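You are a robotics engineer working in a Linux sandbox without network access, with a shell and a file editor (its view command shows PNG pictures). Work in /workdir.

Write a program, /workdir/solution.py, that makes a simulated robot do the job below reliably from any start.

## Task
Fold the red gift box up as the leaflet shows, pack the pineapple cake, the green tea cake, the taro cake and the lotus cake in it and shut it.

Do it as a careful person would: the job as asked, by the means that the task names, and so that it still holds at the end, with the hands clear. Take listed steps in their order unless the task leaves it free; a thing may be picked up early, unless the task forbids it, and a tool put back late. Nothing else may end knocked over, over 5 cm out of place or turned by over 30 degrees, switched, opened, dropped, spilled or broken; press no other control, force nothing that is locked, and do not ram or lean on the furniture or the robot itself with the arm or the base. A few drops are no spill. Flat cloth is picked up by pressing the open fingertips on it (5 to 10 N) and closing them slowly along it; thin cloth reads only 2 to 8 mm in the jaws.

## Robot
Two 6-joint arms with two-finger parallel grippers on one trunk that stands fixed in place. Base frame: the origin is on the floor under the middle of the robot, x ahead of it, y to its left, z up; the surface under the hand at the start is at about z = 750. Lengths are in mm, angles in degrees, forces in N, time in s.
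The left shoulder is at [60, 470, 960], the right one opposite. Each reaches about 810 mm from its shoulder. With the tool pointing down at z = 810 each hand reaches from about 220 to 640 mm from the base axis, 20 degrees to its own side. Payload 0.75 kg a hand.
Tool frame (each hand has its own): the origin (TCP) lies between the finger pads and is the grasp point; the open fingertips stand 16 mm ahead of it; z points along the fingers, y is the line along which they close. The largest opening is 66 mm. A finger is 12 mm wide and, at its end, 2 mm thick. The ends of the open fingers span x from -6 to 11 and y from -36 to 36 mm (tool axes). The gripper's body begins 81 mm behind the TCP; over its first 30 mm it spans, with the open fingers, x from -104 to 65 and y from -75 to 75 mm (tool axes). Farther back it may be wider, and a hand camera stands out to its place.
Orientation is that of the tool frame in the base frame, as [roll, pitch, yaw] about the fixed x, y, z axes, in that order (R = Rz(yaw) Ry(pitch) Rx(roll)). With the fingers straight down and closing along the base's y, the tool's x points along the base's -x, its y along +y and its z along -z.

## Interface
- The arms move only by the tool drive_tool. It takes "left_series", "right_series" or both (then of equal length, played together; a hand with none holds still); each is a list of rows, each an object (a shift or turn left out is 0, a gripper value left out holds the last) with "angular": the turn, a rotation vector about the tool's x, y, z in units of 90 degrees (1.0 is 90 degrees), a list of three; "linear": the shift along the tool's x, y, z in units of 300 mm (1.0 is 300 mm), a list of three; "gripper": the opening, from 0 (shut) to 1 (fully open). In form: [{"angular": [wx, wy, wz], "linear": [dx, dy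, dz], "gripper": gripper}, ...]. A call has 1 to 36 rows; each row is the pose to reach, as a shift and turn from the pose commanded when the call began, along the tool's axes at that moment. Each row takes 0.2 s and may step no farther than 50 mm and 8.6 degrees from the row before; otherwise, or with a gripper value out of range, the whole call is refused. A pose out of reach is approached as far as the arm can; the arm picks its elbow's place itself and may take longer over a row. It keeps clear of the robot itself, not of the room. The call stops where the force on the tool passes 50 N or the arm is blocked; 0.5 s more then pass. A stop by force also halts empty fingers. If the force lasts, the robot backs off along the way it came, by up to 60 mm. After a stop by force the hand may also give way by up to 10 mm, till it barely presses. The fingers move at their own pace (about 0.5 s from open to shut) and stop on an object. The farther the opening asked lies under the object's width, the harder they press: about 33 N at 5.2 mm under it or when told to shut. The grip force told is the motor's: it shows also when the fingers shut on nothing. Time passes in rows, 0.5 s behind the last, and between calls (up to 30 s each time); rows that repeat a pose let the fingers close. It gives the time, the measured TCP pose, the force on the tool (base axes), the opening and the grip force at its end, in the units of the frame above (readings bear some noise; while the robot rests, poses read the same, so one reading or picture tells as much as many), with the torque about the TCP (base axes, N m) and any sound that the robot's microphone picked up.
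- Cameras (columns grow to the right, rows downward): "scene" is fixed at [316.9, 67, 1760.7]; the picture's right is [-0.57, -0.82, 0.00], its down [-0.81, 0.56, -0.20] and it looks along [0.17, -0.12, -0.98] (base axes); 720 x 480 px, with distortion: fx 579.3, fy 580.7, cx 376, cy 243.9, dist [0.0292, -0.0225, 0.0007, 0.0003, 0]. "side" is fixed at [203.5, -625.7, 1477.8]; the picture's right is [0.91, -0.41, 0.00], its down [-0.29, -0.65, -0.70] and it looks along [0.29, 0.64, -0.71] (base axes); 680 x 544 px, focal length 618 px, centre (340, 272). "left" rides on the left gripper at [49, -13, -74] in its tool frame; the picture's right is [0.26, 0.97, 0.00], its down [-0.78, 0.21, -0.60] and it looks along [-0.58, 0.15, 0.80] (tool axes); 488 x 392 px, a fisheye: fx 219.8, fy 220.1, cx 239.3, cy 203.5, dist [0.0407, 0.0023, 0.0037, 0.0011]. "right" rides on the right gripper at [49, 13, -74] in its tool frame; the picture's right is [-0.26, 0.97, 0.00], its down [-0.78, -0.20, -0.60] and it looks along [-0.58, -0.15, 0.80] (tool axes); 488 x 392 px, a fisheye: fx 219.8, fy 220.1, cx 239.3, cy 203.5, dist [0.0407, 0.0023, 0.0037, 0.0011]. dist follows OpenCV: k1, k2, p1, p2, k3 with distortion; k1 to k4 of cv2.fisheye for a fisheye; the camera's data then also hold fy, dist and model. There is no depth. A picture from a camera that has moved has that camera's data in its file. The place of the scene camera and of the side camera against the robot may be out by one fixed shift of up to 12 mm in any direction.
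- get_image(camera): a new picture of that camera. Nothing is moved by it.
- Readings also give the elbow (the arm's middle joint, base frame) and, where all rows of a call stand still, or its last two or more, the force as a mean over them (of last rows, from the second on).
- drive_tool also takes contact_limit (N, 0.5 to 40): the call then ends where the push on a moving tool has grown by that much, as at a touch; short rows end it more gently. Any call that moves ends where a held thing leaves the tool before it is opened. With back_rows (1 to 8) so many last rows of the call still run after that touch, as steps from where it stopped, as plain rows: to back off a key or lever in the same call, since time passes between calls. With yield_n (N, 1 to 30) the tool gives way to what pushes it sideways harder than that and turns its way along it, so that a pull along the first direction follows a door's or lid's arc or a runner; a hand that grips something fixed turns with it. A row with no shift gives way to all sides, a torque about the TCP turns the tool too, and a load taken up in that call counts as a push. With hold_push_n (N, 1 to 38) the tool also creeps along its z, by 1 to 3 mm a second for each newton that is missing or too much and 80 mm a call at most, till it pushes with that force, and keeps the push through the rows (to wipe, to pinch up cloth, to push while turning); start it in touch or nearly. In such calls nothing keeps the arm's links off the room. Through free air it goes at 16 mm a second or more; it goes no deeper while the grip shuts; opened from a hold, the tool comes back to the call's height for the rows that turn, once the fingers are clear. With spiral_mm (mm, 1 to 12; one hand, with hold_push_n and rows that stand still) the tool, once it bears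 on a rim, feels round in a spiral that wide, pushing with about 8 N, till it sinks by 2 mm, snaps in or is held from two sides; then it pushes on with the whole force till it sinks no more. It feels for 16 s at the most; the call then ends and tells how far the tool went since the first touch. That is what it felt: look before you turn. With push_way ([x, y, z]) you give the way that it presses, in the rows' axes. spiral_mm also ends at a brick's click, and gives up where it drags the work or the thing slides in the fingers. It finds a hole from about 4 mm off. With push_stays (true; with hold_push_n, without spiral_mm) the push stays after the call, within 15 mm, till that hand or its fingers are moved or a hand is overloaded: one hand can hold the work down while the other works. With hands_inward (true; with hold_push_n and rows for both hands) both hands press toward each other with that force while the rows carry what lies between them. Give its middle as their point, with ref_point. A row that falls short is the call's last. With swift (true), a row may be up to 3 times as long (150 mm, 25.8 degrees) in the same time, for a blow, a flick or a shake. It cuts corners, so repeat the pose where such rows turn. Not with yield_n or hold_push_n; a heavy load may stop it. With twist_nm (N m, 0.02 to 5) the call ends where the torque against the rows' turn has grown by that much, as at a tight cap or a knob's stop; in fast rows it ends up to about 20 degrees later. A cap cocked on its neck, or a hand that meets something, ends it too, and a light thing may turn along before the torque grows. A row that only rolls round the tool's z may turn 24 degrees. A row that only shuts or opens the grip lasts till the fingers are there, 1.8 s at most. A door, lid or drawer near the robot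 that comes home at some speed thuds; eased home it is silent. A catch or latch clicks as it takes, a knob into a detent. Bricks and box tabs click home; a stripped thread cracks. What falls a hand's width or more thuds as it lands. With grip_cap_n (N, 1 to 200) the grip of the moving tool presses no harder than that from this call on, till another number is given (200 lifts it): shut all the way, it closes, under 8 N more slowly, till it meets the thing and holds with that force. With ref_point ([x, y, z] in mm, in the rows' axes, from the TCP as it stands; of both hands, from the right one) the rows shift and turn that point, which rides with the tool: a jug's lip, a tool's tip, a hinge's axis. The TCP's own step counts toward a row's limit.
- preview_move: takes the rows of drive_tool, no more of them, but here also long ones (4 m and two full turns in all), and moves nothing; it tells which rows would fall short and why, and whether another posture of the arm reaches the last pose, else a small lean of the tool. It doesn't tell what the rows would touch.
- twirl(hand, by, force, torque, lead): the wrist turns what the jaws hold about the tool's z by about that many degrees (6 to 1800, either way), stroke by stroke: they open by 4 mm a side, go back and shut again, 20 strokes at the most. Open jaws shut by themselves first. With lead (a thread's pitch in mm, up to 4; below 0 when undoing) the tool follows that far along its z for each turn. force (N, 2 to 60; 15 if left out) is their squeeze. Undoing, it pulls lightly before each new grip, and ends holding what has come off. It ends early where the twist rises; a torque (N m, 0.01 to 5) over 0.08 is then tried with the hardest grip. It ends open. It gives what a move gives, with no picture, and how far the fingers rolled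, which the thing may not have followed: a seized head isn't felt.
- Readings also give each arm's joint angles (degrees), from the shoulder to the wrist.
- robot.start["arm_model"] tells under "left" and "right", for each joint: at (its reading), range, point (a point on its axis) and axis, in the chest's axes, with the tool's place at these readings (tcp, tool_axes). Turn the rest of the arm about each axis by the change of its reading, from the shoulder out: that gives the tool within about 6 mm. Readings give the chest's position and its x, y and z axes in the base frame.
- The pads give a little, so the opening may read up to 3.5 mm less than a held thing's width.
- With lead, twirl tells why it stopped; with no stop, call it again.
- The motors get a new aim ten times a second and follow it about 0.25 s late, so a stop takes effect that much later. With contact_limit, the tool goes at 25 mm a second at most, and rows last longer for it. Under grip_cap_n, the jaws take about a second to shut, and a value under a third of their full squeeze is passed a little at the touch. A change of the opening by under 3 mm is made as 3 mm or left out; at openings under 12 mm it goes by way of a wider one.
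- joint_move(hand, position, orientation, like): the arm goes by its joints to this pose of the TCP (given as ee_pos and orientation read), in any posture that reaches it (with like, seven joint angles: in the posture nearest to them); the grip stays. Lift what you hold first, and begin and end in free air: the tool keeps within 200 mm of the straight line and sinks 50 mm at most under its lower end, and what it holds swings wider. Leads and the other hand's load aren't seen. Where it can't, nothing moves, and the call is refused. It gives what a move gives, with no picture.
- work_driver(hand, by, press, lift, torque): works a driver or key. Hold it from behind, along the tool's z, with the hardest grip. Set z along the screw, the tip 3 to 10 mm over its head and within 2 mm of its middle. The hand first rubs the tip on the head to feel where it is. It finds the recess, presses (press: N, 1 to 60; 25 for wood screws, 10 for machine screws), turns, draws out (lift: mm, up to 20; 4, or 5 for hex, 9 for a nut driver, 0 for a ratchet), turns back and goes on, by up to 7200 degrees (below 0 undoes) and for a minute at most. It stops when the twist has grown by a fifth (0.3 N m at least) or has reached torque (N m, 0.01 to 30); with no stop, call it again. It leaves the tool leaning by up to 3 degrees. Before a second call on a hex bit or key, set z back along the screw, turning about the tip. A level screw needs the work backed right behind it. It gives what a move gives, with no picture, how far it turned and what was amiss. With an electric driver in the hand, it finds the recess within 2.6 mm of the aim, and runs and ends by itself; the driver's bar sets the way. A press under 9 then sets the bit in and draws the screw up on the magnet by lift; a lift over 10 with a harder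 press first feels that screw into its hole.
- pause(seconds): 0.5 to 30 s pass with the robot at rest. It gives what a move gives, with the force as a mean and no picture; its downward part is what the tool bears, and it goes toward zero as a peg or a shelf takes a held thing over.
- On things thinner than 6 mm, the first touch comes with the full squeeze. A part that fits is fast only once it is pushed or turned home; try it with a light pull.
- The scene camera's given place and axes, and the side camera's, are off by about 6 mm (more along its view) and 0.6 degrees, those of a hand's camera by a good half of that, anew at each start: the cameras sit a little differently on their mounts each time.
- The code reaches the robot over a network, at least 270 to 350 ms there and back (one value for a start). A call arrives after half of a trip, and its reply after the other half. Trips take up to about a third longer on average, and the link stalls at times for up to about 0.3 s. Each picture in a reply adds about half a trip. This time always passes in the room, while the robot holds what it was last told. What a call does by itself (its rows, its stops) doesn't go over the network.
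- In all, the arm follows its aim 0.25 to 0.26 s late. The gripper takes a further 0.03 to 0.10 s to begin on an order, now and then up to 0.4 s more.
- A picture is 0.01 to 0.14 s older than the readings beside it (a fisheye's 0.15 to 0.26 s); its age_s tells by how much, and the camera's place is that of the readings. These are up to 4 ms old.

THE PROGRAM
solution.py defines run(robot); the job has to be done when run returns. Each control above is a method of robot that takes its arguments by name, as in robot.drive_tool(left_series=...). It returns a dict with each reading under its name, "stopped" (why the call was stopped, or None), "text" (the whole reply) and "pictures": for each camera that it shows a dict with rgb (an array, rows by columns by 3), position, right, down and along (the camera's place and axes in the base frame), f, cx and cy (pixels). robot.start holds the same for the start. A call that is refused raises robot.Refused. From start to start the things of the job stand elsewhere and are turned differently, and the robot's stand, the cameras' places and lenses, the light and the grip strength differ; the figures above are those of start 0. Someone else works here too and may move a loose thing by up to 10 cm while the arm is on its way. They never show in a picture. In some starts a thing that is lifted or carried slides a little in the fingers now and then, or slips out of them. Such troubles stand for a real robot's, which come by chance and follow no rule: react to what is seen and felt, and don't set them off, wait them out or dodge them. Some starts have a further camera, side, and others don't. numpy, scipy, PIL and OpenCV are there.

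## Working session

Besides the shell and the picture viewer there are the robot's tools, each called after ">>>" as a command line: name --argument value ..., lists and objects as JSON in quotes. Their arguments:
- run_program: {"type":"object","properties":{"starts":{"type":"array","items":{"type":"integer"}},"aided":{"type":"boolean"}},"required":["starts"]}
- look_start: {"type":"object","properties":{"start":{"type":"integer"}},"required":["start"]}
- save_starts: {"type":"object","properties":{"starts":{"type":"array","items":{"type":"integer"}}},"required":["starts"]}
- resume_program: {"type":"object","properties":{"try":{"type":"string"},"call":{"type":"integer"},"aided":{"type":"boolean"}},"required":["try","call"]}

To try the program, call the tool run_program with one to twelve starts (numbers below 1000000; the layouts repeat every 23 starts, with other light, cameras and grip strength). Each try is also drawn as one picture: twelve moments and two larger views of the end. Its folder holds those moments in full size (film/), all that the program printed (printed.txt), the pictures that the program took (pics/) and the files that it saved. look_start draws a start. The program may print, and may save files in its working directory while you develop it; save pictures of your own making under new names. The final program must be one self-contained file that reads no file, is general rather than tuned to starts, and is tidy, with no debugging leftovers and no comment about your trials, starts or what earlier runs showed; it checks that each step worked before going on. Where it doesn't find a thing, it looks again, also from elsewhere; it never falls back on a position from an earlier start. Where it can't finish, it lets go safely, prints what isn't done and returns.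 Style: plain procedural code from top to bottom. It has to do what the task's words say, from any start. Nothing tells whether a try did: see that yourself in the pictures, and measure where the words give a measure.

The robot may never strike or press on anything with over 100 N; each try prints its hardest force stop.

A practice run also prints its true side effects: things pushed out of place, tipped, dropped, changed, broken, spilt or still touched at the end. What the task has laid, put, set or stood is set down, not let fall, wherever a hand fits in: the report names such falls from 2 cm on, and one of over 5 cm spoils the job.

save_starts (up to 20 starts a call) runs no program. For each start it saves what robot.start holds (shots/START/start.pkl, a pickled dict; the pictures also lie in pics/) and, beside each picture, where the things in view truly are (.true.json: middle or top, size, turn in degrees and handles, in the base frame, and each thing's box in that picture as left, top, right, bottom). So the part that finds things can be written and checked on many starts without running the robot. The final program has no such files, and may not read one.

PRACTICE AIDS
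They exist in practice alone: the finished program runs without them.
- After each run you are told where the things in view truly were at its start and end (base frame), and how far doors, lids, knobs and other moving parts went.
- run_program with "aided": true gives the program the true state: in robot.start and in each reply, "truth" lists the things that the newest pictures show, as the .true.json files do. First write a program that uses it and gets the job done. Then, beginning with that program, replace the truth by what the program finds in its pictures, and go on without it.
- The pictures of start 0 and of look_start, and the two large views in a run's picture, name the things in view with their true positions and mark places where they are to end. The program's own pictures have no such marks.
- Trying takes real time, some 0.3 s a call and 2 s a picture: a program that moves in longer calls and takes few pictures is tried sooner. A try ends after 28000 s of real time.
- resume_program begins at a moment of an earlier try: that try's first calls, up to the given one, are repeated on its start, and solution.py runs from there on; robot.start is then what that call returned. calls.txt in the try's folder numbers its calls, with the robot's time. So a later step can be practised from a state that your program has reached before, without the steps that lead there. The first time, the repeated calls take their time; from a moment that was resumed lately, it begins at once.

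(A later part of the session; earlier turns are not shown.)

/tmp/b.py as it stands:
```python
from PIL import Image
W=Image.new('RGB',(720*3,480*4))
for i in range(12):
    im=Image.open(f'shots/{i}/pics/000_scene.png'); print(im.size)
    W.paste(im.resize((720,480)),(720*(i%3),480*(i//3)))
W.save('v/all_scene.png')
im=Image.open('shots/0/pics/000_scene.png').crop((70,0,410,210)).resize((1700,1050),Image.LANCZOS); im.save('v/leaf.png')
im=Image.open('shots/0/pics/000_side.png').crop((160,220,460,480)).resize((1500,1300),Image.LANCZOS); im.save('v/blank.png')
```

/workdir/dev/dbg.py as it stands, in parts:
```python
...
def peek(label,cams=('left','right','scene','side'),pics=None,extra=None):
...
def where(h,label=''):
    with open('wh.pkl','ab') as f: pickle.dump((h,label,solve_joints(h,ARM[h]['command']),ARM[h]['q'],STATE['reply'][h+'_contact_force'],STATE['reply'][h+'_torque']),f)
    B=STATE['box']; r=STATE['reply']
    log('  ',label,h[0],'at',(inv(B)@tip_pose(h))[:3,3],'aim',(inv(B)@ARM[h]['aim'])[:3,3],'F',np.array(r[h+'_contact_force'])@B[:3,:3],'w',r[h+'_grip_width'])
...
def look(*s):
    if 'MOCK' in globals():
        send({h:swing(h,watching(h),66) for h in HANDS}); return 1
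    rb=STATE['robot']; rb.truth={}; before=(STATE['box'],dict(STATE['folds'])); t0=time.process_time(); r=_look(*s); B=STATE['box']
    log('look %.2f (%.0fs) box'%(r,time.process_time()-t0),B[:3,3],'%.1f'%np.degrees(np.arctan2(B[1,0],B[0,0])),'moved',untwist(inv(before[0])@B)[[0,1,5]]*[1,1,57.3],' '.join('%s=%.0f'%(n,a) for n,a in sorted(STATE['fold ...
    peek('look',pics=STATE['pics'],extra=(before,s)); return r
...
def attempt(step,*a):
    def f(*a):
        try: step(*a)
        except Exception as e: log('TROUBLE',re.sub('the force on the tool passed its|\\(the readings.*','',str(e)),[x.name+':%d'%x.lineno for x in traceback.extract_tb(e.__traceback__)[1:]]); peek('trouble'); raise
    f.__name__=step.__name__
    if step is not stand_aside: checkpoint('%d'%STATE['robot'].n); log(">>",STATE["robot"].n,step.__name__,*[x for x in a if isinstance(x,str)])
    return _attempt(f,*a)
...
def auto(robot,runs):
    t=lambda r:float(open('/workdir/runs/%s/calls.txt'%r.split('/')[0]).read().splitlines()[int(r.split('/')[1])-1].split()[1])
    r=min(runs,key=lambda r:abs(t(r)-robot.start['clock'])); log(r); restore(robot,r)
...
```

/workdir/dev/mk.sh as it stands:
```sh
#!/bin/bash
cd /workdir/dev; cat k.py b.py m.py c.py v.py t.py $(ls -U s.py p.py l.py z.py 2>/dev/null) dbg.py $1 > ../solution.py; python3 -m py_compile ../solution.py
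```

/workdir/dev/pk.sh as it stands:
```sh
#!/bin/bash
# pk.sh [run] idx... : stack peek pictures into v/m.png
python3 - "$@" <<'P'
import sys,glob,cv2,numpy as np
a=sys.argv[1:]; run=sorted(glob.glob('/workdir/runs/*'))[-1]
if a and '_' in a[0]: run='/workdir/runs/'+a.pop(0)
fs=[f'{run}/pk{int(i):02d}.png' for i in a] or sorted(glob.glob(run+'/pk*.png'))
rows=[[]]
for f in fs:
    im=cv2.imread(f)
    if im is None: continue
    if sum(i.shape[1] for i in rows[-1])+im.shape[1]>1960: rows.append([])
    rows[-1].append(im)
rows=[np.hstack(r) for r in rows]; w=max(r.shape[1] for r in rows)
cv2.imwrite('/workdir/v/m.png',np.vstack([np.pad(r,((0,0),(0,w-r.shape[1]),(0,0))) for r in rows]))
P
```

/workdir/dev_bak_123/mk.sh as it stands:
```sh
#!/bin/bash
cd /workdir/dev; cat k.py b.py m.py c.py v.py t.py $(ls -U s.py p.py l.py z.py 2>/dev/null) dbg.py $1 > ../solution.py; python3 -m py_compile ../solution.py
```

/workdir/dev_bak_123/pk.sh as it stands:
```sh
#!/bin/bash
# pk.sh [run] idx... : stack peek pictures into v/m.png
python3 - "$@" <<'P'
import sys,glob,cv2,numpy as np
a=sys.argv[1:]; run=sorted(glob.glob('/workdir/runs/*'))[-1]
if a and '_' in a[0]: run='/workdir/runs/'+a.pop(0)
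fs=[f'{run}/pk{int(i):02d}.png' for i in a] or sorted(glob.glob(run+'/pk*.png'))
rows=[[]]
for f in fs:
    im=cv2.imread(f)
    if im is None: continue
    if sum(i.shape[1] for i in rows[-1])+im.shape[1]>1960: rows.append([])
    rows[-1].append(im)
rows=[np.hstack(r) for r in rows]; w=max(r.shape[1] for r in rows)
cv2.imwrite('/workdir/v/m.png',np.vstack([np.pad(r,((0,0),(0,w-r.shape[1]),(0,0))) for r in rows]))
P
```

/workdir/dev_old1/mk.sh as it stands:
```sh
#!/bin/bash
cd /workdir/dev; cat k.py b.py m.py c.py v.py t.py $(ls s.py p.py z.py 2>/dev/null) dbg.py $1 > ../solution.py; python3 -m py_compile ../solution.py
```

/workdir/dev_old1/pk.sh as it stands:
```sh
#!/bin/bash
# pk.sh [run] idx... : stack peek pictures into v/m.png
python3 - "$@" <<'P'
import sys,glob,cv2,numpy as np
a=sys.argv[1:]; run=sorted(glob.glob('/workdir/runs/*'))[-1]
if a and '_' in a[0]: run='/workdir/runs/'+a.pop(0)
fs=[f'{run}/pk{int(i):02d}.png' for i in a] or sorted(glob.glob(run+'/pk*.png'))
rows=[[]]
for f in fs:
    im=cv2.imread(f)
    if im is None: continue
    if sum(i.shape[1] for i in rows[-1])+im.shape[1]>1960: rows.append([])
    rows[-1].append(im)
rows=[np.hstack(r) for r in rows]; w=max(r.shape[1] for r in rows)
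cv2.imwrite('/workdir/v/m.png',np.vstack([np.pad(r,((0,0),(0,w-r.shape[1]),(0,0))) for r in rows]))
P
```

```bash
cd /workdir/dev && cat ../runs/133_start1018/log.txt | cut -c1-200 | grep -v "^#" | head -70
```

```text
>> 2 find_blank
> survey {'left': np.int64(8), 'right': np.int64(8), 'scene': np.int64(1), 'side': np.int64(1)} call 44
>> 44 clear_bench
found (7s, 8 pics) p[516.2 202.9] g[593.  124.3] t[ 373.4 -387.7] l[ 609.6 -353.6]
>> 54 park taro
  near taro [ 373.8 -387.4]
>> 74 park pineapple
  near pineapple [518.8 204.9]
>> 91 park green tea
  near green tea [593.  124.8]
>> 109 place_blank
look 0.84 (0s) box [ 404.5 -165.7  753.8] -56.0 moved [-0.2 -0.  -0. ] 
>> 116 drag_blank
look 0.87 (2s) box [ 407.  -159.3  753.8] -55.4 moved [   2.  -129.3  -55.4] 
>> 127 push_blank
look 0.85 (0s) box [ 400.8 -147.2  753.8] -55.1 moved [16.5 -9.8 -8.3] 
>> 138 drag_blank
look 0.87 (2s) box [ 403.6 -142.8  753.8] -54.1 moved [  -1.4 -112.8  -54.1] 
>> 149 push_blank
look 0.87 (0s) box [ 378.7 -109.2  753.8] -47.1 moved [-4.2 -9.7 -8.9] 
>> 160 push_blank
look 0.89 (0s) box [356.9 -80.6 753.8] -39.1 moved [ 16.  -14.3 -14. ] 
>> 171 push_blank
look 0.89 (0s) box [351.6 -79.7 753.8] -34.4 moved [-2.5 -2.3  0.4] 
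>> 182 push_blank
look 0.89 (0s) box [327.2 -78.  753.8] -5.1 moved [-15.4 -13.4  -3.3] 
>> 193 push_blank
look 0.89 (0s) box [323.7 -77.6 753.8] -0.6 moved [-1.9 -1.2  0.2] 
>> 204 push_blank
   ! 208 stopped in row 4 (right hand): the force on the tool changed by as much as was asked; the commanded pose now lies on the row's line, as far along as the tool got
TROUBLE stopped in row 4 (right hand): the force on the tool changed by as much as was asked; the commanded pose now lies on the row's line, as far along as the tool got ['push_blank:865', 'move:380',
look 0.89 (0s) box [323.8 -77.6 753.8] -0.6 moved [ 0.2  0.  -0. ] 
>> 223 drag_blank
look 0.89 (0s) box [329.  -74.3 753.8] -0.3 moved [-76.  -44.3  -0.3] 
>> 234 push_blank
   ! 238 stopped in row 4 (right hand): the force on the tool changed by as much as was asked; the commanded pose now lies on the row's line, as far along as the tool got
TROUBLE stopped in row 4 (right hand): the force on the tool changed by as much as was asked; the commanded pose now lies on the row's line, as far along as the tool got ['push_blank:865', 'move:380',
look 0.89 (0s) box [329.  -74.3 753.8] -0.3 moved [-0.  0. -0.] 
>> 253 drag_blank
look 0.89 (0s) box [332.4 -72.5 753.8] 0.1 moved [-72.6 -42.5   0.1] 
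>> 264 push_blank
   ! 268 stopped in row 4 (right hand): the force on the tool changed by as much as was asked; the commanded pose now lies on the row's line, as far along as the tool got
TROUBLE stopped in row 4 (right hand): the force on the tool changed by as much as was asked; the commanded pose now lies on the row's line, as far along as the tool got ['push_blank:865', 'move:380',
look 0.89 (0s) box [332.3 -72.3 753.8] 0.1 moved [-0.1  0.2 -0. ] 
>> 283 drag_blank
look 0.90 (0s) box [335.9 -69.7 753.8] 0.0 moved [-69.1 -39.7   0. ] 
>> 294 push_blank
   ! 298 stopped in row 4 (right hand): the force on the tool changed by as much as was asked; the commanded pose now lies on the row's line, as far along as the tool got
TROUBLE stopped in row 4 (right hand): the force on the tool changed by as much as was asked; the commanded pose now lies on the row's line, as far along as the tool got ['push_blank:865', 'move:380',
look 0.89 (0s) box [335.8 -69.5 753.8] -0.0 moved [-0.1  0.2 -0.1] 
>> 313 drag_blank
look 0.89 (0s) box [339.1 -67.4 753.8] 0.0 moved [-65.9 -37.4   0. ] 
TROUBLE the flat box doesn't slide into place ['place_blank:1648']
Not done: bring the flat box to hand; raise the front wall; 
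CHECKPOINT end call 335
```

```bash
cd /workdir/dev && sed -n 205,210p ../runs/133_start1018/calls.txt | cut -c1-400; cat ../runs/133_start1018/printed.txt | tail -30 | cut -c1-250; ./pk.sh 133_start1018 0 8 9
```

```text
205 422.1 s drive_tool
206 424.6 s drive_tool
207 427.0 s drive_tool
208 428.8 s drive_tool
209 429.1 s get_image
210 429.6 s get_image
```

View /workdir/v/m.png

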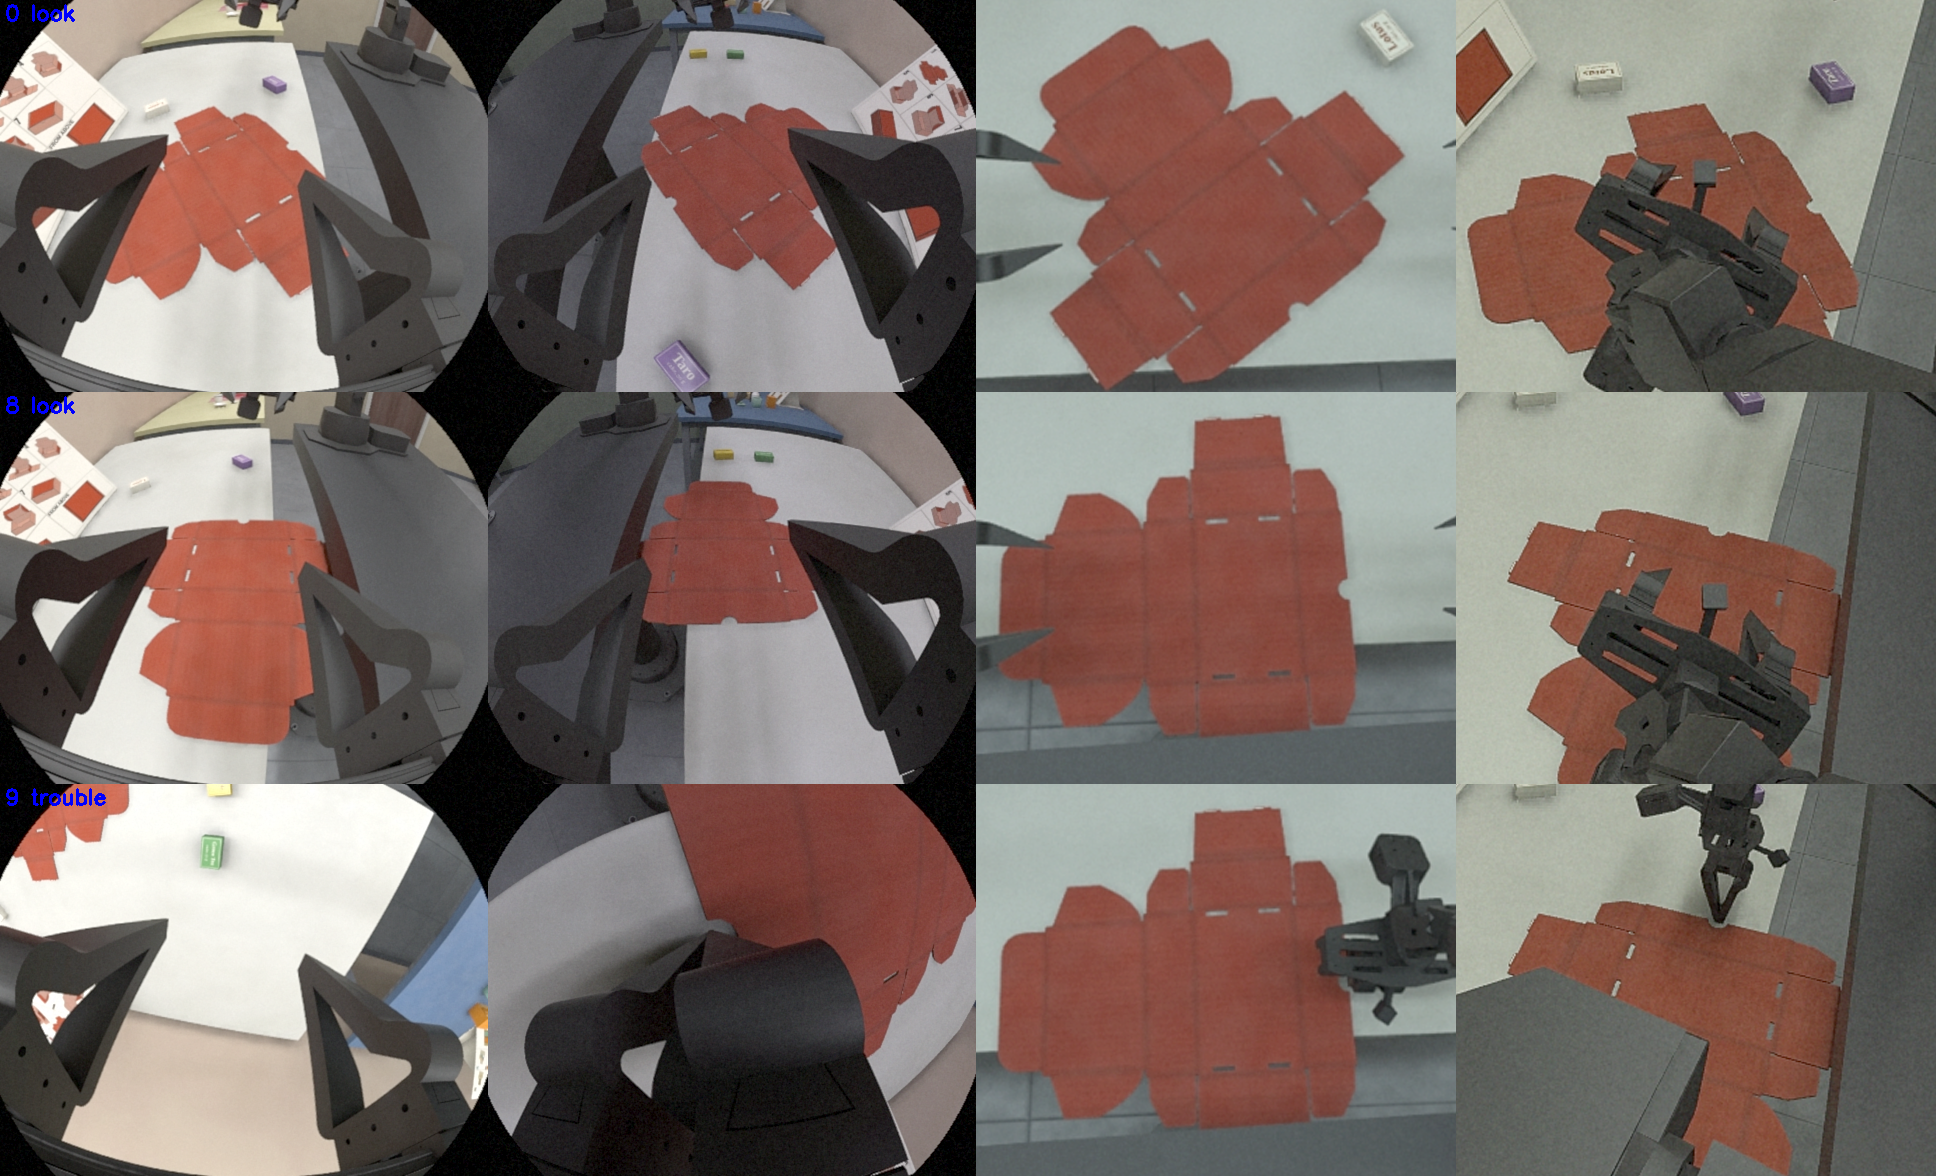

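```bash
cd /workdir/dev && cat ../runs/133_start1020/log.txt | cut -c1-220 | grep -v "^#\|near" | sed 's/; the commanded.*//' | tail -48; echo; cat ../runs/133_start1021/log.txt | grep -v "^#\|near" | sed 's/; the commanded.*//; s/\(bear\|fear\|inner\|outer\|top\)[+-]=90 //g' | cut -c1-220 | tail -32
```

```text
>> 200 turn_box
look 0.80 (0s) box [407.9  -0.4 749.1] 90.0 moved [-0.4 -0.9 -0. ] back=78 bear+=-30 bear-=-32 fear+=-29 fear-=-29 front=81 lid=-43 tuck=-2
>> 214 work_ears left
look 0.80 (0s) box [406.8  -1.3 749.1] 89.8 moved [-0.9  1.1 -0.2] back=78 bear+=92 bear-=-31 fear+=86 fear-=-28 front=79 lid=-43
>> 230 fold_ears right -
>> 230 work_ears right
look 0.81 (0s) box [407.   -0.5 749.1] 90.0 moved [ 0.8 -0.2  0.2] back=69 bear+=92 bear-=91 fear+=83 fear-=83 front=74 lid=-43 tuck=-2
>> 246 fold_side left +
>> 246 work_side left +
look 0.82 (1s) box [403.9   0.6 749.1] 90.1 moved [1.1 3.1 0.2] back=69 bear+=92 bear-=91 fear+=84 fear-=83 front=74 inner+=18 lid=-43 outer+=5 tuck=-2
>> 263 work_side left +
look 0.79 (1s) box [404.3  -0.9 749.1] 89.5 moved [-1.6 -0.3 -0.6] back=69 bear+=93 bear-=90 fear+=85 fear-=81 front=73 inner+=29 lid=-43 outer+=50 tuck=-3
>> 275 work_side left +
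TROUBLE the side wall isn't in the fingers ['work_side:1717', 'roll_side:1135']
look 0.76 (2s) box [378.5 -98.3 749.1] 88.0 moved [-97.5  25.   -1.5] back=75 bear+=92 bear-=76 fear+=85 fear-=65 front=80 inner+=31 lid=-45 outer+=48 tuck=-3
>> 303 turn_box
look 0.79 (0s) box [407.   -0.1 749.1] 89.8 moved [-0.1  0.  -0.2] back=73 bear+=94 bear-=74 fear+=87 fear-=64 front=81 inner+=30 lid=-46 outer+=48
>> 316 work_side left +
TROUBLE the side wall isn't in the fingers ['work_side:1717', 'roll_side:1135']
look 0.75 (2s) box [394.9 -98.9 749.1] 87.1 moved [-98.9  11.8  -2.7] back=75 bear+=94 bear-=69 fear+=86 fear-=63 front=81 inner+=31 lid=-46 outer+=49 tuck=-4
>> 344 turn_box
look 0.78 (0s) box [407.5  -2.1 749.1] 89.9 moved [-2.1 -0.5 -0.1] back=74 bear+=95 bear-=71 fear+=89 fear-=64 front=81 inner+=30 lid=-47 outer+=48
>> 357 work_side left +
TROUBLE the side wall isn't in the fingers ['work_side:1717', 'roll_side:1135']
look 0.75 (2s) box [ 397.6 -100.4  749.1] 87.5 moved [-98.3   9.7  -2.3] back=75 bear+=94 bear-=70 fear+=87 fear-=65 front=81 inner+=31 lid=-48 outer+=49 tuck=-3
>> 382 turn_box
look 0.79 (0s) box [406.9  -0.6 749.1] 90.2 moved [-0.6  0.1  0.2] back=74 bear+=94 bear-=72 fear+=88 fear-=65 front=81 inner+=29 lid=-47 outer+=48 tuck=-2
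>> 396 work_side left +
TROUBLE the side wall isn't in the fingers ['work_side:1717', 'roll_side:1135']
look 0.75 (2s) box [ 395.9 -100.5  749.1] 87.0 moved [-99.8  11.2  -3.2] back=74 bear+=94 bear-=69 fear+=88 fear-=64 front=81 inner+=31 lid=-48 outer+=49 tuck=-2
>> 423 turn_box
look 0.79 (0s) box [407.   -1.  749.1] 90.0 moved [-1.  0. -0.] back=73 bear+=94 bear-=73 fear+=90 fear-=65 front=81 inner+=30 lid=-48 outer+=48 tuck=-2
>> 436 work_side left +
TROUBLE the side wall isn't in the fingers ['work_side:1717', 'roll_side:1135']
look 0.75 (3s) box [ 393.8 -100.6  749.1] 86.7 moved [-99.7  13.1  -3.3] back=74 bear+=93 bear-=72 fear+=89 fear-=62 front=81 inner+=30 lid=-48 outer+=49 tuck=-5
>> 461 turn_box
look 0.79 (0s) box [406.6   0.1 749.1] 90.1 moved [0.1 0.4 0.1] back=74 bear+=93 bear-=71 fear+=89 fear-=64 front=81 inner+=29 lid=-48 outer+=48 tuck=-3
>> 475 work_side left +
TROUBLE the side wall isn't in the fingers ['work_side:1717', 'roll_side:1135']
look 0.75 (2s) box [ 397.2 -100.2  749.1] 87.0 moved [-100.2    9.6   -3.1] back=75 bear+=93 bear-=70 fear+=87 fear-=65 front=81 inner+=31 lid=-49 outer+=49 tuck=-4
>> 503 turn_box
look 0.79 (0s) box [406.5  -1.3 749.1] 89.8 moved [-1.3  0.5 -0.2] back=73 bear+=94 bear-=71 fear+=90 fear-=63 front=81 inner+=29 lid=-49 outer+=48 tuck=-2
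>> 517 work_side left +
TROUBLE the side wall isn't in the fingers ['work_side:1717', 'roll_side:1135']
look 0.76 (3s) box [394.4 -99.8 749.1] 87.0 moved [-98.6  11.7  -2.7] back=75 bear+=94 bear-=70 fear+=89 fear-=63 front=81 inner+=31 lid=-49 outer+=49 tuck=-5
TROUBLE a side wall doesn't click in ['fold_side:1734']
Not done: roll the left side wall in; roll the right side wa
CHECKPOINT end call 553

look 0.57 (1s) box [424.3  22.8 739.1] 90.0 moved [-2.2  5.7 -0. ] back=90 front=92 lid=-45 top-=90
>> 506 work_wing left wing+
look 0.52 (2s) box [423.9  19.  739.1] 89.3 moved [-3.8  0.4 -0.7] back=90 front=91 lid=-30 tuck=3 wing+=86
>> 526 work_wing right wing-
look 0.50 (2s) box [422.8  22.8 739.1] 90.2 moved [3.8 1.2 0.9] back=90 front=91 lid=-28 tuck=3 wing+=86 wing-=88
>> 546 work_tuck
look 0.46 (3s) box [423.2  22.8 739.1] 90.1 moved [ 0.  -0.4 -0.1] back=88 front=91 lid=-26 tuck=21 wing+=86 wing-=89
>> 565 work_tuck
look 0.46 (3s) box [422.9  22.9 739.1] 90.0 moved [ 0.1  0.3 -0.1] back=88 front=91 lid=-27 tuck=22 wing+=86 wing-=89
>> 583 work_tuck
look 0.47 (4s) box [423.2  22.8 739.1] 90.0 moved [-0.2 -0.3 -0. ] back=88 front=91 lid=-27 tuck=54 wing+=86 wing-=90
>> 600 work_lid
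   lid r at [-65.4  -6.5  54.4] aim [-64. -10.  56.] F [-3.8  2.9 15.1] w 0.0
look 0.64 (4s) box [444.9  54.3 739.1] 89.0 moved [ 31.5 -21.7  -0.9] back=90 front=91 lid=9 tuck=64 wing+=85 wing-=87
>> 619 bring
look 0.63 (1s) box [438.3  26.3 739.1] 90.1 moved [ 1.3 -8.3  0.1] back=91 front=91 lid=9 tuck=65 wing+=85 wing-=83
>> 632 work_lid
   lid r at [-64.9  -6.4  55.1] aim [-64. -10.  56.] F [-4.   3.4 17.2] w 0.0
look 0.63 (3s) box [463.   60.4 739.1] 90.3 moved [ 34.1 -24.7   0.2] back=90 front=91 lid=10 tuck=66 wing+=85 wing-=81
>> 654 bring
look 0.63 (1s) box [447.8  25.9 739.1] 90.3 moved [  0.9 -17.8   0.3] back=91 front=91 lid=9 tuck=66 wing+=85 wing-=79
>> 667 work_lid
   lid r at [-65.   -7.1  54.9] aim [-64. -10.  56.] F [-5.2  5.1 17. ] w 0.0
look 0.64 (3s) box [469.5  60.4 739.1] 90.8 moved [ 34.3 -21.9   0.5] back=91 front=90 lid=12 tuck=69 wing+=85 wing-=76
>> 690 bring
look 0.63 (1s) box [451.7  25.5 739.1] 90.2 moved [  0.5 -21.7   0.2] back=91 front=91 lid=12 tuck=69 wing+=85 wing-=71
>> 703 work_lid
TROUBLE a place is out of the left hand's reach [ 39.7  67.7  28.8  33.3  76.8 128.2] ['work_lid:1585', 'lead_tuck:1576', 'command_for:315', 'joints_for:289']
look 0.62 (3s) box [452.4  25.6 739.1] 90.2 moved [ 0.1 -0.7  0.1] back=91 front=91 lid=12 tuck=69 wing+=86 wing-=71
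TROUBLE the lid doesn't stay shut ['shut_lid:1776']
Not done: shut the lid.
CHECKPOINT end call 740
```

```bash
cd /workdir/dev && grep "^#" ../runs/133_start1021/log.txt | tail -14 | tr '\n' ' '; ./pk.sh 133_start1021 $(grep -B1 -A8 ">> 600" ../runs/133_start1021/log.txt | grep "^#" | sed 's/#\([0-9]*\).*/\1/' | head -2)
```

```text
#23 look:  | box None #24 look:  | box None #25 look:  | box None #26 look:  | box None #27 look:  | box None #28 look:  | box None #29 look:  | box None #30 look:  | box None #31 look:  | box None #32 look:  | box None #33 look:  | box None #34 trouble:  | box None #35 look:  | box None #36 trouble:  | box None 
```

View /workdir/v/m.png

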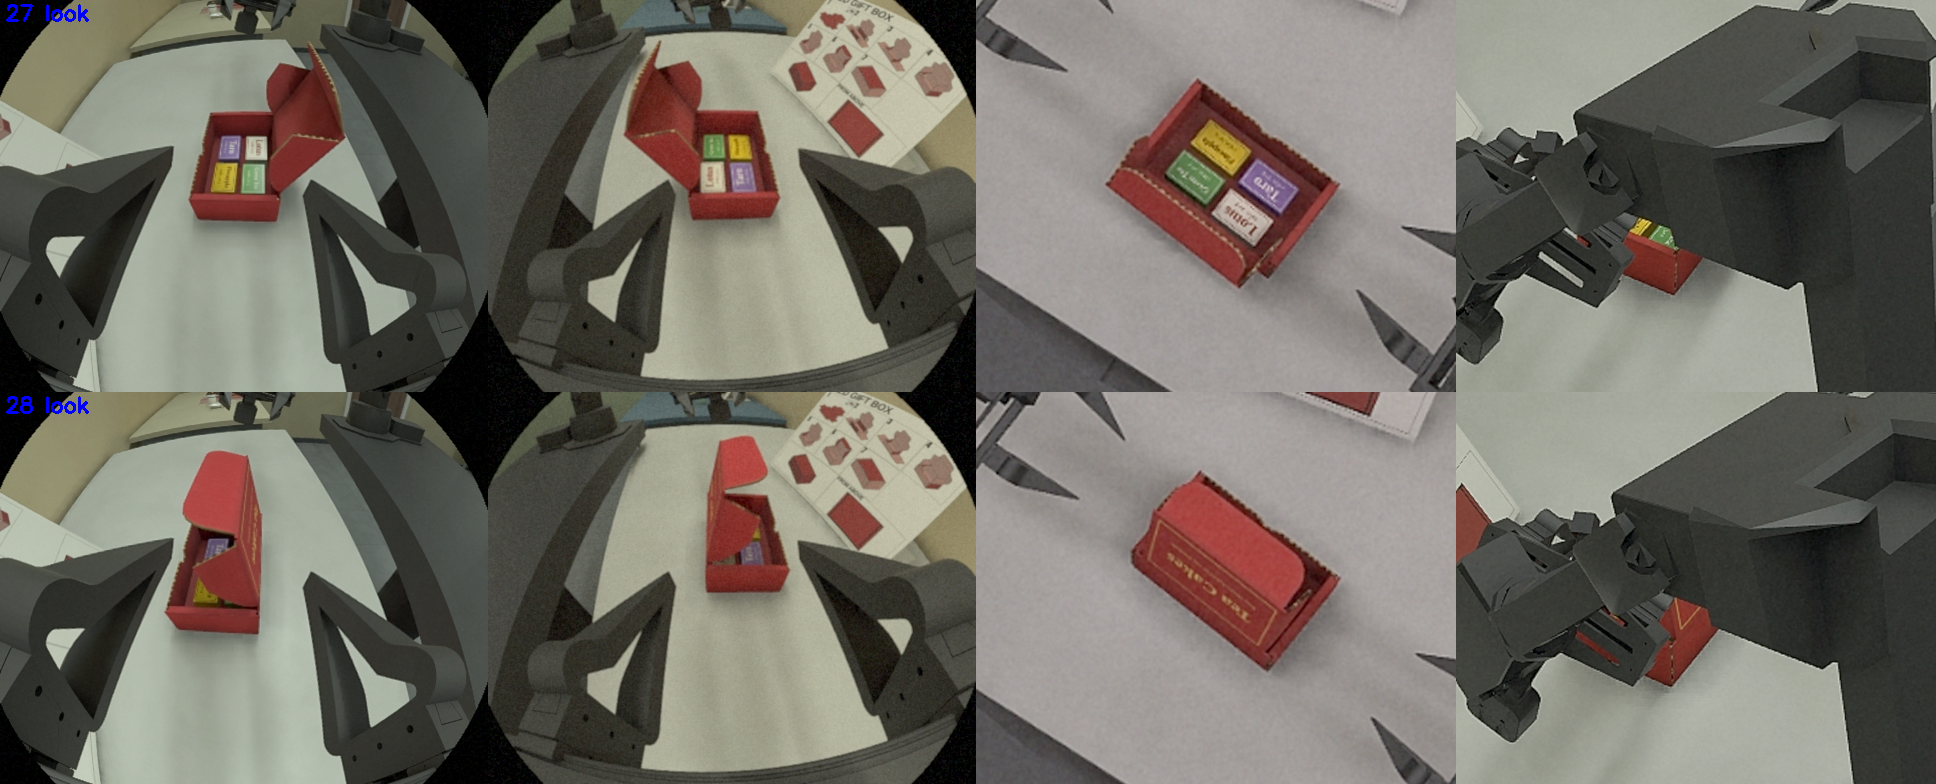

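```bash
cd /workdir/dev && cat > e44.py <<'E'
_s1=send
def send(c,**o):
    f=[x.name for x in traceback.extract_stack()]
    if f[-2]=='lead_tuck':
        n=len(c['left'])
        for a,b in ((0,n-24),(n-24,n-12),(n-12,n-5),(n-5,n)):
            _s1({h:r[a:b] for h,r in c.items()},**o); where('left');where('right'); peek('tuck',('left','right'))
        return
    _s1(c,**o)
    if 'press_lid' in f: where('right'); peek('press',('left','right'))
def main(robot):
    auto(robot,RUNS)
    attempt(work_lid); look('lid tuck')
RUNS= ['133_start1021/600']
E
./mk.sh e44.py && echo built
```

```text
built
```

>>> resume_program --try "133_start1021" --call 600 --aided true

```text
start 1021: the program ran to its end; ended at 1318 s after 46 calls; force stops 0; side effects: none; picture: runs/134_start1021/film.png
truly, at the start (base frame, mm): red gift box middle [341.0, 117.0, 742.0], turned -70.0 degrees; pineapple cake middle [498.0, 359.0, 751.0], turned 29.0 degrees; red gift box inside top [345.0, 119.0, 743.0], turned -70.0 degrees; green tea cake middle [397.0, 380.0, 751.0], turned 122.0 degrees; taro cake middle [307.0, -188.0, 751.0], turned 107.0 degrees; lotus cake middle [450.0, -161.0, 751.0], turned 150.0 degrees; red gift box right inner wall middle [401.0, -46.0, 742.0], turned to 0.0 degrees (shut 90.0, open 0.0); red gift box right wall top middle [391.0, -19.0, 742.0], turned to 0.0 degrees (shut 90.0, open 0.0); red gift box right front ear middle [304.0, -12.0, 742.0], turned to -0.0 degrees (shut 90.0, open 0.0); red gift box right outer wall middle [381.0, 9.0, 742.0], turned to -0.0 degrees (shut 90.0, open 0.0); red gift box right back ear middle [453.0, 43.0, 742.0], turned to 0.0 degrees (shut 90.0, open 0.0); red gift box front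 wall middle [266.0, 90.0, 742.0], turned to 0.0 degrees (shut 90.0, open 0.0); red gift box back wall middle [417.0, 145.0, 742.0], turned to -0.0 degrees (shut 90.0, open 0.0); red gift box left wall top middle [291.0, 253.0, 742.0], turned to 0.0 degrees (shut 90.0, open 0.0); red gift box left outer wall middle [301.0, 225.0, 742.0], turned to -0.0 degrees (shut 90.0, open 0.0); red gift box left inner wall middle [281.0, 281.0, 742.0], turned to 0.0 degrees (shut 90.0, open 0.0)
truly, at the end (base frame, mm): red gift box middle [452.0, 61.0, 742.0], turned 91.0 degrees; pineapple cake middle [469.0, 91.0, 754.0], turned 90.0 degrees; green tea cake middle [427.0, 92.0, 754.0], turned 91.0 degrees; taro cake middle [466.0, 27.0, 754.0], turned 89.0 degrees; lotus cake middle [423.0, 29.0, 754.0], turned 90.0 degrees; red gift box right lid wing middle [425.0, 139.0, 845.0], turned to 84.9 degrees (shut 90.0, open 0.0); red gift box tuck flap middle [437.0, 61.0, 904.0], turned to 65.2 degrees (shut 90.0, open 0.0); red gift box right wall top middle [451.0, 146.0, 795.0], turned to 92.9 degrees (shut 90.0, open 0.0); red gift box left lid wing middle [426.0, -17.0, 845.0], turned to 86.7 degrees (shut 90.0, open 0.0); red gift box lid middle [406.0, 60.0, 847.0], turned to 8.3 degrees (shut 90.0, open 0.0); red gift box right outer wall middle [451.0, 149.0, 768.0], turned to 89.5 degrees (shut 90.0, open 0.0); red gift box right inner wall middle [451.0, 142.0, 768.0], turned to 86.3 degrees (shut 90.0, open 0.0); red gift box left wall top middle [452.0, -24.0, 794.0], turned to 93.8 degrees (shut 90.0, open 0.0); red gift box left outer wall middle [452.0, -28.0, 768.0], turned to 89.5 degrees (shut 90.0, open 0.0); red gift box left inner wall middle [452.0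, -20.0, 768.0], turned to 85.4 degrees (shut 90.0, open 0.0); red gift box back wall middle [398.0, 60.0, 768.0], turned to 90.6 degrees (shut 90.0, open 0.0)
truly, parts that move: red gift box right inner wall turns from 90 (shut) to 0 (open) degrees: 0 at the start, -0.1 to 109.3 on the way, 86.3 at the end; red gift box right wall top turns from 90 (shut) to 0 (open) degrees: 0 at the start, 0 to 97.9 on the way, 92.9 at the end; red gift box right front ear turns from 90 (shut) to 0 (open) degrees: -0 at the start, -44.2 to 156 on the way, 89.5 at the end; red gift box right outer wall turns from 90 (shut) to 0 (open) degrees: -0 at the start, -0.5 to 90.5 on the way, 89.5 at the end; red gift box right back ear turns from 90 (shut) to 0 (open) degrees: 0 at the start, -48.8 to 165.6 on the way, 89.5 at the end; red gift box front wall turns from 90 (shut) to 0 (open) degrees: 0 at the start, 0 to 152.2 on the way, 89.5 at the end; red gift box back wall turns from 90 (shut) to 0 (open) degrees: -0 at the start, -0.7 to 153.4 on the way, 90.6 at the end; red gift box left wall top turns from 90 (shut) to 0 (open) degrees: 0 at the start, -0.7 to 97.8 on the way, 93.8 at the end
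```

```bash
cd /workdir/dev && cat ../runs/134_start1021/log.txt | cut -c1-200; ./pk.sh 134_start1021 0 1 2 3 5 6 8 9
```

```text
133_start1021/600
>> 600 work_lid
    l at [-45.  -11.7 119.3] aim [-45.  -16.   61.5] F [6.2 4.7 2.4] w 66.0
    r at [-83.5  -0.5  57. ] aim [-85.   0.  57.] F [-0.3  0.1 17.1] w 0.0
#0 tuck: back=90 bear-=90 fear-=90 front=90 inner-=86 lid=44 outer-=90 top-=94 tuck=80 wing+=87 wing-=88 | box 428 25 742 90 t0
    l at [-45.6  -6.3  90.8] aim [-45.  -16.   61.5] F [6.7 3.  3.4] w 66.0
    r at [-83.1  -0.5  56.7] aim [-85.   0.  57.] F [-1.5  3.3 18.2] w 0.0
#1 tuck: lid=56 tuck=120 | box 428 25 742 90 t0
    l at [-52.4   0.9  77. ] aim [-45.  -16.   61.5] F [6.8 7.1 2.3] w 66.0
    r at [-83.1  -0.6  56.7] aim [-85.   0.  57.] F [-1.4  3.1 17.8] w 0.0
#2 tuck: lid=34 tuck=69 wing+=85 | box 428 25 742 90 t0
    l at [-55.5   0.1  77.6] aim [-45.  -16.   61.5] F [ 2.   2.3 14.9] w 66.1
    r at [-83.9  -1.5  56.7] aim [-85.   0.  57.] F [-0.8 -0.4 15.5] w 0.0
#3 tuck: tuck=65 | box 429 24 742 90 t0
    r at [-84.5  -3.5  57.5] aim [-85.   0.  57.] F [-0.1 -0.1  0.8] w 0.0
#4 press: lid=32 | box 432 23 742 91 t0
    r at [-69.5 -15.6  80.2] aim [-64. -10.  79.] F [-1.2 -2.1  1.8] w 0.0
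#5 press: tuck=67 wing-=110 | box 437 25 742 92 t0
    r at [-65.1 -10.5  79.6] aim [-64. -10.  79.] F [ 0.2 -0.4  1.8] w 0.0
#6 press: lid=19 wing-=95 | box 450 39 742 93 t0
    r at [-64.9 -10.6  68.3] aim [-64. -10.  68.] F [ 0.7 -0.7  2.2] w 0.0
#7 press:  | box 450 39 742 93 t0
    r at [-66.4  -5.9  55.7] aim [-64. -10.  62.] F [ 0.3 -1.5  3.4] w 0.0
#8 press: wing-=87 | box 450 39 742 93 t0
    r at [-64.6  -5.9  55. ] aim [-64. -10.  56.] F [-1.6  0.5 15.3] w 0.0
#9 press: wing-=90 | box 450 39 742 93 t0
   lid r at [-64.6  -5.9  55. ] aim [-64. -10.  56.] F [-1.6  0.5 15.3] w 0.0
    r at [-62.8  -9.6 136.9] aim [-64. -10. 136.] F [ 0.3 -1.6 -4.1] w 0.0
#10 press: wing-=87 | box 450 43 742 91 t0
look 0.63 (4s) box [446.7  59.2 739.1] 90.5 moved [ 36.4 -23.5   0.6] back=91 bear+=90 bear-=90 fear+=90 fear-=90 front=91 inner+=90 inner-=90 lid=8 outer+=90 outer-=90 top+=90 top-=90 tuck=66 wing+=8
#11 look: bear+=90 fear+=90 inner+=86 lid=8 outer+=90 top+=93 tuck=65 | box 452 61 742 91 t0
CHECKPOINT end call 646
```

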